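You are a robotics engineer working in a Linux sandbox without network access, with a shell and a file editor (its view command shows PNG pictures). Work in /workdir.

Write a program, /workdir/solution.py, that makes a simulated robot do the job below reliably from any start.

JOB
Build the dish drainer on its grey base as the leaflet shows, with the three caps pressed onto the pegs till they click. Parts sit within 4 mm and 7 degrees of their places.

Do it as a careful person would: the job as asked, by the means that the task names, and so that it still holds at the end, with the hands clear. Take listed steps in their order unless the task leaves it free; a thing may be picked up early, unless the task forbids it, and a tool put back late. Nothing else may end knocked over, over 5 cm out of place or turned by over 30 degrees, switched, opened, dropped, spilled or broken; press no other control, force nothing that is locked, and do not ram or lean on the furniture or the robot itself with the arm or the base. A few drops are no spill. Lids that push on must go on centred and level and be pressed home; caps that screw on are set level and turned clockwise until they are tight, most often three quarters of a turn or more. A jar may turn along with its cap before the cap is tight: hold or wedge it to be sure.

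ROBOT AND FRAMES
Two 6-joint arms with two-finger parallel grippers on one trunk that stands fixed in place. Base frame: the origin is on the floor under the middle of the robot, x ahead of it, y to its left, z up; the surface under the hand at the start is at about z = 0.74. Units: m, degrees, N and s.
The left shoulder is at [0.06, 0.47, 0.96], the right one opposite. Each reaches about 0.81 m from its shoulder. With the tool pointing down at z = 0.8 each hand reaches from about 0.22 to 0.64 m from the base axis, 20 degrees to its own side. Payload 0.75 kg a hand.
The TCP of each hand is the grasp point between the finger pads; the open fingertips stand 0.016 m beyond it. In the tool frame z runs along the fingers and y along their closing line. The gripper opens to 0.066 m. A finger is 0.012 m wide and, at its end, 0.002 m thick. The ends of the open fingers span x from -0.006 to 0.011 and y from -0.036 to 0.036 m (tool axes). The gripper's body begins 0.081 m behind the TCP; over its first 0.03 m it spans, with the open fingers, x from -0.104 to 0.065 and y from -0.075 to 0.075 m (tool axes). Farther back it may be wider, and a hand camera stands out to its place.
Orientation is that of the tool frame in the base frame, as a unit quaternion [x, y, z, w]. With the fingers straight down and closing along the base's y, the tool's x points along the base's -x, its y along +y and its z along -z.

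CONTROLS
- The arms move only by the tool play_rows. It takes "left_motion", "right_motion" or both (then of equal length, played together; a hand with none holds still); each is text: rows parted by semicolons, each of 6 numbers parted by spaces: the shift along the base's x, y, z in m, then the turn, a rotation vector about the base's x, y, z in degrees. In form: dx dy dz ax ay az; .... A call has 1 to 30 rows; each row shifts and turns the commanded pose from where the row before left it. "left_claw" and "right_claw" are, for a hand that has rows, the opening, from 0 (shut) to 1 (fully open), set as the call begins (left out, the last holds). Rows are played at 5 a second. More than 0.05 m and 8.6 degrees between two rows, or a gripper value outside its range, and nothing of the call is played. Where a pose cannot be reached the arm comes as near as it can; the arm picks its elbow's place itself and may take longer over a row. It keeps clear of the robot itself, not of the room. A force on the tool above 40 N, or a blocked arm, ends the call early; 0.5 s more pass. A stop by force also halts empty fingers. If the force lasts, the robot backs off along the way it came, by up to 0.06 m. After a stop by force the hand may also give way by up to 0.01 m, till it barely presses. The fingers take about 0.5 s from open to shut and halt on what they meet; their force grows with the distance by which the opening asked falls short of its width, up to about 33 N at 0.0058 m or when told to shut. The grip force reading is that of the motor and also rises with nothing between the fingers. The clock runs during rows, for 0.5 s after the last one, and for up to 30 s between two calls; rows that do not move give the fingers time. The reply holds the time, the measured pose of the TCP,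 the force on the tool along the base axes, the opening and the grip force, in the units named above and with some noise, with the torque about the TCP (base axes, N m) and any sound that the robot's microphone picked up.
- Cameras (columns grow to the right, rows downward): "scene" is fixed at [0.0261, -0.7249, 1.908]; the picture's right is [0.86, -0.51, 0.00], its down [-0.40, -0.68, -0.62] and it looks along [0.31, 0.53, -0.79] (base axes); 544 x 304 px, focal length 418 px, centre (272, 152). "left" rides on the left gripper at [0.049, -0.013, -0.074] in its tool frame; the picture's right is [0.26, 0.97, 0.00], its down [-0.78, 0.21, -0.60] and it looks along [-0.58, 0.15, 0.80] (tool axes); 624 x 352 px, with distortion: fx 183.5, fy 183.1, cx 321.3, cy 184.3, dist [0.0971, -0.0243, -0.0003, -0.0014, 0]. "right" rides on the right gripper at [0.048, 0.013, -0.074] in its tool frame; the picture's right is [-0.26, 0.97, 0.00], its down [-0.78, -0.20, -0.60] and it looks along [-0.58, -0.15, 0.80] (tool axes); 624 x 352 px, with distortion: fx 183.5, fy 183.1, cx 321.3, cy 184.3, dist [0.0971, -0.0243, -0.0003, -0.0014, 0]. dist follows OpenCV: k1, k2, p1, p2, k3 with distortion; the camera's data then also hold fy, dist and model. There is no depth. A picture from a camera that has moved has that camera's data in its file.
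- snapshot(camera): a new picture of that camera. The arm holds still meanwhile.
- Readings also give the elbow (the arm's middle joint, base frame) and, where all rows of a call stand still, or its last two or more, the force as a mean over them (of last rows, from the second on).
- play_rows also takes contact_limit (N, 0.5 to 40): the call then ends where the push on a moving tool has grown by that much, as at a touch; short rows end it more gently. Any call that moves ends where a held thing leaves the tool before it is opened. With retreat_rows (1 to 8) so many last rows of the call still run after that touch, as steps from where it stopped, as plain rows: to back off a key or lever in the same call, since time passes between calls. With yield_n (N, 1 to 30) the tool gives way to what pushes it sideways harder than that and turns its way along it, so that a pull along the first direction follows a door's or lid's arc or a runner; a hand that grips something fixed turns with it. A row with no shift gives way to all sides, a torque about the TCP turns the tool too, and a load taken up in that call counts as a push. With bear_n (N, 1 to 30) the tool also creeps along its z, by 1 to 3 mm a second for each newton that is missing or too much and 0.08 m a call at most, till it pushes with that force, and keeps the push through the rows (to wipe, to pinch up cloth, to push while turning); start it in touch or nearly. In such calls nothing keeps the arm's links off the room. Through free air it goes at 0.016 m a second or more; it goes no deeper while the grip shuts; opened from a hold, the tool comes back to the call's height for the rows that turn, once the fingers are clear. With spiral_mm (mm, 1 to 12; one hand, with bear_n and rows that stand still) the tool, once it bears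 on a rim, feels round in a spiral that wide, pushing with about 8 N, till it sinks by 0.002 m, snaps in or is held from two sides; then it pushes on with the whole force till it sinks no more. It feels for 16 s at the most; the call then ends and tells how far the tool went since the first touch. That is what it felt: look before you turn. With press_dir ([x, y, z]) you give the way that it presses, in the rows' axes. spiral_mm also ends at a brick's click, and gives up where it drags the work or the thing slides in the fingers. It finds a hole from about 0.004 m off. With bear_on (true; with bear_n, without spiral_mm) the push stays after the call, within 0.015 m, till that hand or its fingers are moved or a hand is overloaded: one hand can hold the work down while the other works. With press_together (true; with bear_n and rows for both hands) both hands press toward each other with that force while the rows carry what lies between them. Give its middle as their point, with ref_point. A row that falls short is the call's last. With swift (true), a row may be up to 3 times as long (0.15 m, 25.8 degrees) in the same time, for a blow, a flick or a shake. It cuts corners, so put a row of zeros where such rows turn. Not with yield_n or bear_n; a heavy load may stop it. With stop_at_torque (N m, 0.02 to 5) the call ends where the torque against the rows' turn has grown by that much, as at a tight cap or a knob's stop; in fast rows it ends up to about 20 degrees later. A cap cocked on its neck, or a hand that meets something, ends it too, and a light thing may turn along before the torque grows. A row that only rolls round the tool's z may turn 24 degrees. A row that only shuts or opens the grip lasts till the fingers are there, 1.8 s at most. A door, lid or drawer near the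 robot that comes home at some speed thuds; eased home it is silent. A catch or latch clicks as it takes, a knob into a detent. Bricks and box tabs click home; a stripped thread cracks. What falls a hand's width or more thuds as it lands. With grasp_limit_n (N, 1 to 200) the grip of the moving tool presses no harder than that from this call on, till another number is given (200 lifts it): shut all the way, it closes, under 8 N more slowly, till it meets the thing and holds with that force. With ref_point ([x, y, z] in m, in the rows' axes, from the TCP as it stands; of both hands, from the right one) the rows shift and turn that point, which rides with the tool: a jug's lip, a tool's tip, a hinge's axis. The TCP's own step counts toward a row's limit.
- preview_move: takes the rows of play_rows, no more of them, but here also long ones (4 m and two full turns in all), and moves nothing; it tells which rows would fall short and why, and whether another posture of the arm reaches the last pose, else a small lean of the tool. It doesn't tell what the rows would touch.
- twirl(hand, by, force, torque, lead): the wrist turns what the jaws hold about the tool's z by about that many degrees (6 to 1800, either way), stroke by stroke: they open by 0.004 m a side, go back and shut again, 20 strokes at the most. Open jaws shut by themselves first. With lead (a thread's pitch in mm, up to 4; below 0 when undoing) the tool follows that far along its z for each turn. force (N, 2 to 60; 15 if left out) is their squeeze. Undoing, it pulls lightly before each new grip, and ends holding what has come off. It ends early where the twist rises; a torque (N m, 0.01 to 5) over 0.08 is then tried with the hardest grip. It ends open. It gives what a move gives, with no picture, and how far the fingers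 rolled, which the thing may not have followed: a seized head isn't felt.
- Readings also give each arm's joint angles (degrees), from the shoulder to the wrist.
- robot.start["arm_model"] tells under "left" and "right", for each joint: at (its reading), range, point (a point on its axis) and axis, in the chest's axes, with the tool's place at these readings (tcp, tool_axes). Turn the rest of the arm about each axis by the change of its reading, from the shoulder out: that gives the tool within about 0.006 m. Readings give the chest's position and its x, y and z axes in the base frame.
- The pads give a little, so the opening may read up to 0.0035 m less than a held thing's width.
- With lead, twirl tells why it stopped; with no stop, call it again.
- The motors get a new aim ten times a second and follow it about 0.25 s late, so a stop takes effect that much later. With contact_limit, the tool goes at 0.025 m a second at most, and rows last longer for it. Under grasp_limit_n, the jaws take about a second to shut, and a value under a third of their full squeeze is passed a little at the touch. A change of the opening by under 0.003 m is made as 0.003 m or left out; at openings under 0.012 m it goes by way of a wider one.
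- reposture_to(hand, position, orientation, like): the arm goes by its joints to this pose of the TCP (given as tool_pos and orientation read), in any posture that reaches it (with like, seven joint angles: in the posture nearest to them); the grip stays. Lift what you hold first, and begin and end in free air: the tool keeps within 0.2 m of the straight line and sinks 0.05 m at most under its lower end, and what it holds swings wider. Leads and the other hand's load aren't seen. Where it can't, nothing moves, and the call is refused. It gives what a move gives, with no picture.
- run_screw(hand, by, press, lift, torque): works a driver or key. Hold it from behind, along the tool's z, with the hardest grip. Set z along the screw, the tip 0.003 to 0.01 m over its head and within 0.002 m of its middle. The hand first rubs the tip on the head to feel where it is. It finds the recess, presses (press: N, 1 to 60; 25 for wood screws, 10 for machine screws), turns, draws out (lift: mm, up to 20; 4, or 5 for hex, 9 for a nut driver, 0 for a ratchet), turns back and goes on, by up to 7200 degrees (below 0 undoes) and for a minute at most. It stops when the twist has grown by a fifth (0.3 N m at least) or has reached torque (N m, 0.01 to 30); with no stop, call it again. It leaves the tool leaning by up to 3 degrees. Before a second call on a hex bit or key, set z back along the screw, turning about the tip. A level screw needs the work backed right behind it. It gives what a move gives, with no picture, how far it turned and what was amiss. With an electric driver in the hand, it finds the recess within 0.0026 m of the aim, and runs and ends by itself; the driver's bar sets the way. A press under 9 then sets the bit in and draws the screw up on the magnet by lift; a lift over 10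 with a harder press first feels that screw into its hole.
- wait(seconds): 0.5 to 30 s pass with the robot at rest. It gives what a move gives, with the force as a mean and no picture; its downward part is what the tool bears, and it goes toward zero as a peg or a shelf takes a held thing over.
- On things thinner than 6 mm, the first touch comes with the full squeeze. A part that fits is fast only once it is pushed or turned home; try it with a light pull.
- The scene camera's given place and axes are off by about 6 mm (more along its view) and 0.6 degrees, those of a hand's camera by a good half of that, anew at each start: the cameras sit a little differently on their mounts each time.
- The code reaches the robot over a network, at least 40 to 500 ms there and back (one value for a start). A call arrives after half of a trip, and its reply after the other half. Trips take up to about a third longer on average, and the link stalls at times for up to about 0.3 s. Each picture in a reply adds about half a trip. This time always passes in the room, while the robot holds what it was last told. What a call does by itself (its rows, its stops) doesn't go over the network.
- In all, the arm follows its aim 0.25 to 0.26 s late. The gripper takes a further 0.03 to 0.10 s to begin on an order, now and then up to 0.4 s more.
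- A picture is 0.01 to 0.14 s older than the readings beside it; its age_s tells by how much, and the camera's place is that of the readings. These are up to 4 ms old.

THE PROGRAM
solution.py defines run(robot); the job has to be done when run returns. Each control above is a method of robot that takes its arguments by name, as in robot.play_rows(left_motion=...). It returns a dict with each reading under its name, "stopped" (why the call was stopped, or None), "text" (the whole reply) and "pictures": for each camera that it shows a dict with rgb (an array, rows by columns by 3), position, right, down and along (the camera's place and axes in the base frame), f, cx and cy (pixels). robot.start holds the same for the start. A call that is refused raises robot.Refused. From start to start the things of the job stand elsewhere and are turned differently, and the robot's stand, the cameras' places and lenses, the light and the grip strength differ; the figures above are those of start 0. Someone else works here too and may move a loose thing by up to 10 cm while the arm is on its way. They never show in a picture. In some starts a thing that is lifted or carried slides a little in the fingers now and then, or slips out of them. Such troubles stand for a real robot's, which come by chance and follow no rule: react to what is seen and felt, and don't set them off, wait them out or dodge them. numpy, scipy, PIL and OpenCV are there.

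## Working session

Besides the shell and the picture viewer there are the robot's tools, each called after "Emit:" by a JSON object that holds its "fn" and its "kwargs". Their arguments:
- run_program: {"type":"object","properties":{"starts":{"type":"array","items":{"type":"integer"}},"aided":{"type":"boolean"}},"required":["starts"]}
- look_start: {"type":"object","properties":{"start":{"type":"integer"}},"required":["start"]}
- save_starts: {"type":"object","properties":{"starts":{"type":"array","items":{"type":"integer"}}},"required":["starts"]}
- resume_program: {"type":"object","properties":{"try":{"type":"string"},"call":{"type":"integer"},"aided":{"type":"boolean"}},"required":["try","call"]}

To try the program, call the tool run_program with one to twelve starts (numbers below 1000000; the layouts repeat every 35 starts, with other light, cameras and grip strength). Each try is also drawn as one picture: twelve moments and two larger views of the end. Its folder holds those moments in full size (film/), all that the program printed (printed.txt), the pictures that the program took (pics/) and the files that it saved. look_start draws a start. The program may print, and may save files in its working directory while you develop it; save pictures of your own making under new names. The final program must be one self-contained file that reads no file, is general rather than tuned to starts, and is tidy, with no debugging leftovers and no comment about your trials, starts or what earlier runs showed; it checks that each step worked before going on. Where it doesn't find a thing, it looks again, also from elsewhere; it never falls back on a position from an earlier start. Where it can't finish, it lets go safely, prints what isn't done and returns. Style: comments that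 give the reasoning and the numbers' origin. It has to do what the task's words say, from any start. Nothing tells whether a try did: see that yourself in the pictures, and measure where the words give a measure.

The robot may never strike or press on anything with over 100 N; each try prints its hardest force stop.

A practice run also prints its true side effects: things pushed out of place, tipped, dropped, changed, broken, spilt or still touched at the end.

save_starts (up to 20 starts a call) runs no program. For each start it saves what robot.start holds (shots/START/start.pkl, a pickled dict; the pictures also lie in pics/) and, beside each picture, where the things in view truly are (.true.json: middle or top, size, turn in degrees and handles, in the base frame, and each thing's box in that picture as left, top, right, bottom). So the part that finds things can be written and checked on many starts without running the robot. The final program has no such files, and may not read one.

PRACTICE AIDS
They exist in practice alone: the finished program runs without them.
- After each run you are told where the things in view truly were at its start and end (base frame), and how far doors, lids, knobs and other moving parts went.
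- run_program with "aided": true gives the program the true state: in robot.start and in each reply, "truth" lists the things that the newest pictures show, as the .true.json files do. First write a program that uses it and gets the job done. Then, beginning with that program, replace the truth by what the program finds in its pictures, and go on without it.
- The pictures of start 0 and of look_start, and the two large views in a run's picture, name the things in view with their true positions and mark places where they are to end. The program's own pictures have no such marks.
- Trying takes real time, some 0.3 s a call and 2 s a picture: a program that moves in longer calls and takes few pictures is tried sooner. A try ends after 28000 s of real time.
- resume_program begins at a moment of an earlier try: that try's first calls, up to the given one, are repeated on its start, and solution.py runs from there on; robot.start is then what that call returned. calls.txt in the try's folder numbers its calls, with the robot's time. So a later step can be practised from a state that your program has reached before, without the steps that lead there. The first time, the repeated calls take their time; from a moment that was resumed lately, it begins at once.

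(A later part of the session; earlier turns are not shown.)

```bash
cd /workdir && wc -l src/*.py dev/*.py && cat src/a_geom.py src/b_shapes.py src/c_picture.py
```

```text
   80 src/a_geom.py
  215 src/b_shapes.py
   86 src/c_picture.py
  184 src/d_fit.py
   61 src/e_kin.py
  329 src/f_world.py
  143 src/g_arm.py
  118 src/h_find.py
  149 src/i_plan.py
    6 dev/build.py
   12 dev/e1.py
   20 dev/e2.py
   36 dev/harness.py
    3 dev/lay.py
   26 dev/replay.py
   84 dev/x.py
 1552 total
import functools
import itertools

import cv2
import numpy as np
from scipy import ndimage
from scipy.optimize import linear_sum_assignment
from scipy.spatial import ConvexHull
from scipy.spatial.transform import Rotation

MM = 0.001
DEG = np.pi / 180
UP = np.array([0.0, 0.0, 1.0])
HANDS = ("left", "right")


# ----------------------------------------------------------------------------
# Poses are 4 x 4 matrices; a twist is (shift, rotation vector).
# ----------------------------------------------------------------------------
def pose(R=None, t=(0, 0, 0)):
    T = np.eye(4)
    if R is not None:
        T[:3, :3] = R
    T[:3, 3] = t
    return T


def shift(x=0.0, y=0.0, z=0.0):
    return pose(None, (x, y, z))


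def rot(vector):
    return cv2.Rodrigues(np.asarray(vector, float))[0]


def rotvec(R):
    return Rotation.from_matrix(R[:3, :3]).as_rotvec()


def flat(x, y, yaw, z=0.0):
    """A level pose."""
    return pose(rot([0, 0, yaw]), (x, y, z))


def yaw_of(T):
    return np.arctan2(T[1, 0], T[0, 0])


def inv(T):
    return pose(T[:3, :3].T, -T[:3, :3].T @ T[:3, 3])


def twist(xi):
    return pose(rot(xi[3:]), xi[:3])


def untwist(T):
    return np.r_[T[:3, 3], rotvec(T)]


def apply(T, points):
    return np.asarray(points, float) @ T[:3, :3].T + T[:3, 3]


def unit(v):
    return v / (np.linalg.norm(v, axis=-1, keepdims=True) + 1e-12)


def wrap(angle, period=2 * np.pi):
    return (angle + period / 2) % period - period / 2


def heading(angle):
    return np.stack([np.cos(angle), np.sin(angle), 0.0 * angle], -1)


def pointing(yaw=0.0, tilt=0.0, roll=0.0):
    """A tool that points down with its camera at the back. 'tilt' swings its tips forward about their closing
    line, 'roll' swings them to the left, and 'yaw' then turns it all about the upright. In degrees."""
    return rot(UP * yaw * DEG) @ rot([roll * DEG, 0, 0]) @ rot([0, -tilt * DEG, 0]) @ np.diag([-1.0, 1, -1])


# ----------------------------------------------------------------------------
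# The parts. Each has its origin in the middle of its underside, z up and x
# along its length. The sizes were measured in close pictures of the parts.
# ----------------------------------------------------------------------------
TABLE, PINE, WALNUT, GREY, TEAL, STEEL, HOLE, RIDGE, WIRE = range(9)

DIM = dict(TRAY_L=325, TRAY_W=227.2, TRAY_H=19.8, TRAY_WALL=3, TRAY_FLOOR=6, TRAY_FOOT=0.5,
           POCKET_X=120, POCKET_W=25.1, POCKET_Y=102.7, POCKET_Y0=83, POCKET_H=14,
           BEARER_L=200, BEARER_W=20, BEARER_H=26, BN_X=76, BN_W=23.4, BN_D=8,
           RAIL_L=300, RAIL_W=22, RAIL_H=28, RN_X=120, RN_W=20.8, RN_D=7,
           HOOP_PITCH=48, HOOP_HOLE=3.1, PEG_X0=-96, PEG_PITCH=60, PEG_HOLE=7.3, PIN_X=108, PIN_R=3.7, PIN_H=15,
           HOLDER_L=219.3, HOLDER_W=164.5, HOLDER_H=23.7, HOLDER_HOOP_Y=28, HOLDER_PEG_Y=-65, HOLDER_PITCH=44, HOLDER_PEG_PITCH=66,
           HOOP_SPAN=76, HOOP_H=91.5, WIRE_R=3.0, BEND_R=18, SLEEVE_R=6.4, SLEEVE_L=31,
           PEG_R=7, PEG_H=109.5, TIP_R=4.5, TIP_H=12, CAP_R=8.9, CAP_H=17.6, CAP_TOP=6.3, CAP_SIDE=14.5, CUP_R=27, CUP_H=88)


class Shape:
    """Solids that hide what lies behind them, and the edges that show in a picture."""

    def __init__(self):
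        self.boxes, self.rods, self.balls, self.edges = [], [], [], []

    def line(self, a, b, kind=-1, spacing=2.5 * MM):
        a, b = np.array(a, float), np.array(b, float)
        n = max(2, int(np.linalg.norm(b - a) / spacing))
        s = (np.arange(n)[:, None] + 0.5) / n
        self.edges.append((a + s * (b - a), np.tile(unit(b - a), (n, 1)), kind, np.linalg.norm(b - a) / n))

    @staticmethod
    def circle(centre, radius, axis):
        """Points and tangents, counter-clockwise about the axis."""
        n = max(16, int(2 * np.pi * radius / (2.5 * MM)))
        u = unit(np.cross(axis, [0.1, 1.0, 0.05]))
        v = np.cross(axis, u)
        a = np.arange(n)[:, None] * 2 * np.pi / n
        return centre + radius * (np.cos(a) * u + np.sin(a) * v), np.cos(a) * v - np.sin(a) * u

    def ring(self, centre, radius, kind=-1, axis=UP):
        P, D = self.circle(centre, radius, axis)
        self.edges.append((P, D, kind, 2 * np.pi * radius / len(P)))

    def rod(self, a, b, radius, material, ends=(True, True)):
        a, b = np.array(a, float), np.array(b, float)
        self.rods.append((a, b, radius, material))
        for end, wanted in zip((a, b), ends):
            if wanted:
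                self.ring(end, radius, axis=unit(b - a))

    def bar(self, length, width, height, material, notches=(), notch_width=0.0, notch_z=(0.0, 0.0)):
        """A bar with notches cut across its top or its underside."""
        on_top = notch_z[0] > 0
        xs = [-length / 2] + [x + s * notch_width / 2 for x in notches for s in (-1, 1)] + [length / 2]
        cut, rim, back = (notch_z[0], height, 0.0) if on_top else (notch_z[1], 0.0, height)
        profile = [(-length / 2, back)]
        for i, (x0, x1) in enumerate(zip(xs, xs[1:])):
            z = cut if i % 2 else rim
            profile += [(x0, z), (x1, z)]
            if i % 2 == 0:
                self.boxes.append(((x0, -width / 2, 0.0), (x1, width / 2, height), material))
        if notches:
            self.boxes.append(((xs[0], -width / 2, min(cut, back)), (xs[-1], width / 2, max(cut, back)), material))
        profile.append((length / 2, back))
        for (x0, z0), (x1, z1) in zip(profile, profile[1:] + profile[:1]):
            self.line((x0, -width / 2, z0), (x0, width / 2, z0))
            for y in (-width / 2, width / 2):
                self.line((x0, y, z0), (x1, y, z1))

    def done(self):
        self.P, self.D = (np.vstack([e[i] for e in self.edges]) for i in (0, 1))
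        self.kind, self.step = (np.concatenate([np.full(len(e[0]), e[i]) for e in self.edges]) for i in (2, 3))
        self.group = np.concatenate([np.full(len(e[0]), i) for i, e in enumerate(self.edges)])
        corners = [np.array(c) for b in self.boxes for c in b[:2]]
        corners += [end + s * r[2] for r in self.rods for end in r[:2] for s in (-1, 1)]
        self.low, self.high = np.min(corners, 0), np.max(corners, 0)
        self.material = (self.boxes + self.rods)[0][-1]
        self.holes = np.array([e[0].mean(0) for e in self.edges if e[2] == HOLE]).reshape(-1, 3)
        # What the hand has to stay clear of, as balls: points on the boxes' edges, and the rods.
        balls = [np.c_[e[0][::2], np.zeros(len(e[0][::2]))] for e in self.edges if e[2] != HOLE and self.boxes]
        for a, b, radius, _ in self.rods:
            if radius < 0.02:
                balls.append(np.linspace(np.r_[a, radius], np.r_[b, radius], 2 + int(np.linalg.norm(b - a) / 0.006)))
            else:
                balls += [np.c_[P, np.zeros(len(P))] for c in np.linspace(a, b, 9) for P in [self.circle(c, radius, UP)[0][::3]]]
        self.bulk = np.vstack(balls)
        return self

    def contour(self, eye):
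        """Edge points with tangent, kind, spacing and the number of their edge. Rods add their two outlines,
        but wires their middle line: a wire mirrors its surroundings, and only both edges together tell it."""
        out = [(self.P, self.D, self.kind, self.step, self.group)]
        for i, (a, b, radius, material) in enumerate(self.rods):
            axis, length = unit(b - a), np.linalg.norm(b - a)
            away = (eye - a) - ((eye - a) @ axis) * axis
            c = radius / max(np.linalg.norm(away), 1e-9)
            if c < 0.95:
                n = max(2, int(length / (2.5 * MM)))
                middle = a + (np.arange(n)[:, None] + 0.5) / n * (b - a)
                across = np.sqrt(1 - c * c) * np.cross(axis, unit(away))
                sides = [unit(away)] if material == STEEL else [c * unit(away) + across, c * unit(away) - across]
                for k, side in enumerate(sides):
                    out.append((middle + radius * side, np.tile(axis, (n, 1)), np.full(n, WIRE if material == STEEL else -1),
                                np.full(n, length / n), np.full(n, len(self.edges) + 2 * i + k)))
        for i, (centre, radius) in enumerate(self.balls):
            P, D = self.circle(centre, radius, unit(eye - centre))
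            P, D = P[P[:, 2] < centre[2]], D[P[:, 2] < centre[2]]
            out.append((P, D, np.full(len(P), -1), np.full(len(P), 0.4 * radius), np.full(len(P), 900 + i)))
        return [np.concatenate(column) for column in zip(*out)]

    def cast(self, eye, rays, shrink=0.0):
        """Where each ray first meets the shape, in ray lengths, and the material there."""
        depth, material = np.full(len(rays), np.inf), np.zeros(len(rays), int)
        rays = np.where(np.abs(rays) < 1e-9, 1e-9, rays)
        near = np.flatnonzero(np.isfinite(_box_hit(eye, rays, self.low, self.high, inside=True)))
        if len(near):
            r = rays[near]
            hits = [_box_hit(eye, r, np.add(lo, shrink), np.subtract(hi, shrink)) for lo, hi, _ in self.boxes]
            hits += [_rod_hit(eye, r, a, b, radius, shrink) for a, b, radius, _ in self.rods]
            depth[near] = np.min(hits, 0)
            material[near] = np.array([solid[-1] for solid in self.boxes + self.rods])[np.argmin(hits, 0)]
        return depth, material


def _box_hit(eye, rays, low, high, inside=False):
    a, b = (low - eye) / rays, (high - eye) / rays
    enter, leave = np.minimum(a, b).max(1), np.maximum(a, b).min(1)
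    return np.where((enter <= leave) & ((leave if inside else enter) > 0), enter, np.inf)


def _rod_hit(eye, rays, a, b, radius, shrink):
    axis, length = unit(b - a), np.linalg.norm(b - a)
    along, e = rays @ axis + 1e-12, (eye - a) @ axis
    r, o = rays - along[:, None] * axis, eye - a - e * axis
    A, B = (r * r).sum(1) + 1e-15, r @ o
    disc = B * B - A * (o @ o - (radius - shrink) ** 2)
    root = np.sqrt(np.maximum(disc, 0))
    c0, c1 = (shrink - e) / along, (length - shrink - e) / along
    enter = np.maximum((-B - root) / A, np.minimum(c0, c1))
    leave = np.minimum((-B + root) / A, np.maximum(c0, c1))
    return np.where((disc > 0) & (enter <= leave) & (enter > 0), enter, np.inf)


def make_shapes(D):
    d = type("D", (), {k: v * MM for k, v in D.items()})
    S = {name: Shape() for name in ("tray", "bearer", "hoop rail", "peg rail", "holder", "hoop", "peg", "cap", "cup")}
    s = S["tray"]
    x, y = d.TRAY_L / 2, d.TRAY_W / 2
    s.boxes.append(((-x, -y, 0), (x, y, d.TRAY_FLOOR), GREY))
    for k in (-1, 1):
        xs, ys = sorted((k * x, k * (x - d.TRAY_WALL))), sorted((k * y, k * (y - d.TRAY_WALL)))
        s.boxes += [((xs[0], -y, 0), (xs[1], y, d.TRAY_H), GREY), ((-x, ys[0], 0), (x, ys[1], d.TRAY_H), GREY)]
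        for z, e in ((0, d.TRAY_FOOT), (d.TRAY_H, 0)):
            s.line((k * (x - e), -y + 0.015, z), (k * (x - e), y - 0.015, z))
            s.line((-x + 0.015, k * (y - e), z), (x - 0.015, k * (y - e), z))
        for m in (-1, 1):
            x0, x1 = k * d.POCKET_X - d.POCKET_W / 2, k * d.POCKET_X + d.POCKET_W / 2
            s.line((x0, m * d.POCKET_Y, d.POCKET_H), (x1, m * d.POCKET_Y, d.POCKET_H), RIDGE)
            for xx in (x0, x1):
                s.line((xx, m * d.POCKET_Y0, d.POCKET_H), (xx, m * d.POCKET_Y, d.POCKET_H), RIDGE)
    S["bearer"].bar(d.BEARER_L, d.BEARER_W, d.BEARER_H, PINE, (-d.BN_X, 0, d.BN_X), d.BN_W, (d.BEARER_H - d.BN_D, d.BEARER_H))
    for name in ("hoop rail", "peg rail"):
        S[name].bar(d.RAIL_L, d.RAIL_W, d.RAIL_H, PINE, (-d.RN_X, d.RN_X), d.RN_W, (0, d.RN_D))
    for i in range(-2, 3):
        S["hoop rail"].ring((i * d.HOOP_PITCH, 0, d.RAIL_H), d.HOOP_HOLE, HOLE)
    for i in range(3):
        S["peg rail"].ring((d.PEG_X0 + i * d.PEG_PITCH, 0, d.RAIL_H), d.PEG_HOLE, HOLE)
    S["peg rail"].rod((d.PIN_X, 0, d.RAIL_H), (d.PIN_X, 0, d.RAIL_H + d.PIN_H), d.PIN_R, STEEL, (False, True))
    S["holder"].bar(d.HOLDER_L, d.HOLDER_W, d.HOLDER_H, WALNUT)
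    s = S["hoop"]
    s.rod((-d.SLEEVE_L / 2, 0, d.HOOP_H), (d.SLEEVE_L / 2, 0, d.HOOP_H), d.SLEEVE_R, TEAL)
    for k in (-1, 1):
        x = k * d.HOOP_SPAN / 2
        bend = [(x - k * d.BEND_R * (1 - np.cos(a)), 0, d.HOOP_H - d.BEND_R * (1 - np.sin(a))) for a in np.linspace(0, np.pi / 2, 4)]
        s.rod((x, 0, d.WIRE_R), bend[0], d.WIRE_R, STEEL, (False, False))
        s.balls.append((np.array([x, 0, d.WIRE_R]), d.WIRE_R))
        for a, b in zip(bend, bend[1:] + [(k * d.SLEEVE_L / 2, 0, d.HOOP_H)]):
            s.rod(a, b, d.WIRE_R, STEEL, (False, False))
    S["peg"].rod((0, 0, 0), (0, 0, d.PEG_H - d.TIP_H), d.PEG_R, PINE)
    S["peg"].rod((0, 0, d.PEG_H - d.TIP_H), (0, 0, d.PEG_H), d.TIP_R, PINE, (False, True))
    S["cap"].rod((0, 0, 0), (0, 0, d.CAP_SIDE), d.CAP_R, TEAL)
    S["cap"].rod((0, 0, d.CAP_SIDE), (0, 0, d.CAP_H), d.CAP_TOP, TEAL, (False, True))
    S["cup"].rod((0, 0, 0), (0, 0, d.CUP_H), d.CUP_R, TEAL)
    return {name: shape.done() for name, shape in S.items()}


SHAPES = make_shapes(DIM)
WIRE_R = DIM['WIRE_R'] * MM


class Hull:
    """A convex solid whose corners are given in mm."""

    def __init__(self, corners):
        self.corners = np.array(list(corners), float) * MM
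        self.planes = np.unique(ConvexHull(self.corners).equations.round(6), axis=0)


# The finger on the tool's +y side at an opening of zero: the blade, and the bulge and root behind it.
# Triangulated from how its edges move in the hand's picture as the gripper opens.
FINGER = [[(8.3, 0, 16.4), (-1.5, 0, 16.4), (8.3, 2, 16.4), (-1.5, 2, 16.4), (19, 5, -37), (19, 25, -37),
           (-27.5, 7, -58), (-27.5, 29, -58), (17, 7, -58), (17, 29, -58)],
          [(x, y, z) for y in (6, 27) for x, z in ((19, -37), (24, -42), (26, -48), (25, -54), (21, -59), (16, -85),
                                                   (-27.5, -85), (-27.5, -58))]]
# The three straight edges near its tip that show against the background, with the finger on their left.
FINGER_EDGES = np.array([[(8.26, 0.09, 16.39), (-1.45, -0.04, 16.22)], [(15.64, 17.55, -20), (8.26, 2.04, 16.39)],
                         [(-1.45, -0.04, 16.22), (-16.09, 3.99, -25)]]) * MM
# The gripper's body as the task gives it, drawn on to the wrist, and the camera.
PALM = [Hull(list(itertools.product((-104, 65), (-75, 75), (-81, -135))) + list(itertools.product((-35, 35), (-35, 35), (-230,)))),
        Hull(list(itertools.product((36, 66), (-28, 28), (-64, -95))))]


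@functools.lru_cache(None)
def fingers(gap_mm):
    return [Hull((x, side * (y + gap_mm / 2), z) for x, y, z in corners) for side in (1, -1) for corners in FINGER]


# ----------------------------------------------------------------------------
# Pictures
# ----------------------------------------------------------------------------
def soft(x, zero, one):
    """Rises from 0 at 'zero' to 1 at 'one'."""
    return np.clip((x - zero) / (one - zero), 0, 1)


class Picture:
    """A picture with its lens, and for each material a map of how much a pixel looks like it."""
    _rays = {}

    def __init__(self, data):
        self.rgb = np.asarray(data["rgb"], np.float32)
        self.height, self.width = self.rgb.shape[:2]
        self.focal = np.array([data["f"], data.get("fy", data["f"])])
        self.centre = np.array([data["cx"], data["cy"]])
        self.dist = np.array(data.get("dist", np.zeros(5)), float)
        axes = np.c_[data["right"], data["down"], data["along"]]
        self.given = pose(Rotation.from_matrix(axes).as_matrix(), data["position"])
        self.free = np.ones((self.height, self.width), bool)

    def project(self, X):
        """Pixels of points in the camera's frame, and which of them lie in the picture."""
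        z = np.maximum(X[:, 2], 1e-4)
        x, y = X[:, 0] / z, X[:, 1] / z
        r2 = np.minimum(x * x + y * y, 4.0)     # the lens polynomial folds back beyond the corners
        k1, k2, p1, p2, k3 = self.dist
        k = 1 + r2 * (k1 + r2 * (k2 + r2 * k3))
        uv = np.c_[x * k + 2 * p1 * x * y + p2 * (r2 + 2 * x * x), y * k + p1 * (r2 + 2 * y * y) + 2 * p2 * x * y]
        uv = uv * self.focal + self.centre
        inside = (X[:, 2] > 0.01) & (r2 < 3.3) & (uv > 2).all(1) & (uv < (self.width - 3, self.height - 3)).all(1)
        return uv, inside

    def rays(self, uv):
        """Directions in the camera's frame, with z = 1."""
        xy = target = (np.asarray(uv, float) - self.centre) / self.focal
        for _ in range(6):
            xy = xy + 0.9 * (target - (self.project(np.c_[xy, np.ones(len(xy))])[0] - self.centre) / self.focal)
        return np.c_[xy, np.ones(len(xy))]

    def coarse_rays(self):
        """The rays of every second pixel."""
        key = (self.width, self.height, *self.focal, *self.centre)
        if key not in self._rays:
            v, u = np.mgrid[0:self.height:2, 0:self.width:2]
            self._rays[key] = self.rays(np.c_[u.ravel(), v.ravel()] + 0.5).astype(np.float32)
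        return self._rays[key]

    def full_size(self, coarse):
        coarse = coarse.reshape((self.height + 1) // 2, (self.width + 1) // 2)
        return cv2.resize(coarse.astype(np.uint8), (self.width, self.height), interpolation=cv2.INTER_NEAREST)

    def hide(self, hulls, camera, margin):
        """Marks what the hulls cover; 'camera' is the camera's pose in their frame."""
        rays = self.coarse_rays()
        hidden = np.zeros(len(rays), bool)
        for planes in (hull.planes for hull in hulls):
            height = (planes[:, :3] @ camera[:3, 3] + planes[:, 3]).astype(np.float32)
            rate = (planes[:, :3] @ camera[:3, :3]).astype(np.float32) @ rays.T
            t = -height[:, None] / np.where(np.abs(rate) < 1e-9, 1e-9, rate)
            hidden |= np.where(rate < 0, t, 0).max(0) < np.where(rate < 0, np.inf, t).min(0)
        disc = cv2.getStructuringElement(cv2.MORPH_ELLIPSE, (2 * margin + 1,) * 2)
        self.free &= cv2.dilate(self.full_size(hidden), disc) == 0

    def classify(self, on_table):
        """Colours are taken as logarithms against the bare table's, which removes light, shade and cast."""
        self.smooth = cv2.GaussianBlur(self.rgb, (0, 0), 0.6)
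        log = np.log(self.smooth + 6)
        warm, green, light = log[..., 0] - log[..., 2], log[..., 1] - (log[..., 0] + log[..., 2]) / 2, log.mean(2)
        grey = self.free & (np.abs(warm - 0.1) < 0.25) & (np.abs(green - 0.02) < 0.06) & (self.smooth.max(2) < 250)
        bare = grey & on_table
        if bare.sum() < 300:
            bare = grey if grey.sum() >= 300 else self.free
        bare = bare & (light >= np.percentile(light[bare], 30))
        self.white = np.array([np.median(c[bare]) for c in (warm, green, light)])
        warm, green, light = warm - self.white[0], green - self.white[1], light - self.white[2]
        brown = soft(warm, 0.15, 0.38)
        yellow = soft(green - 0.06 * warm, -0.01, 0.03)
        teal = soft(green - 0.5 * warm, 0.22, 0.42) * soft(-warm, 0.12, 0.3)
        self.like = {PINE: brown * yellow, TEAL: teal, WALNUT: brown * (1 - yellow),
                     GREY: soft(-light - 2.0 * np.minimum(warm, 0.2), 0.25, 0.6) * (1 - brown) * (1 - teal)}
        self.bare = soft(-np.abs(warm), -0.22, -0.12) * soft(-np.abs(green), -0.09, -0.05) * soft(light, -1.0, -0.7)
        self.light = light
```

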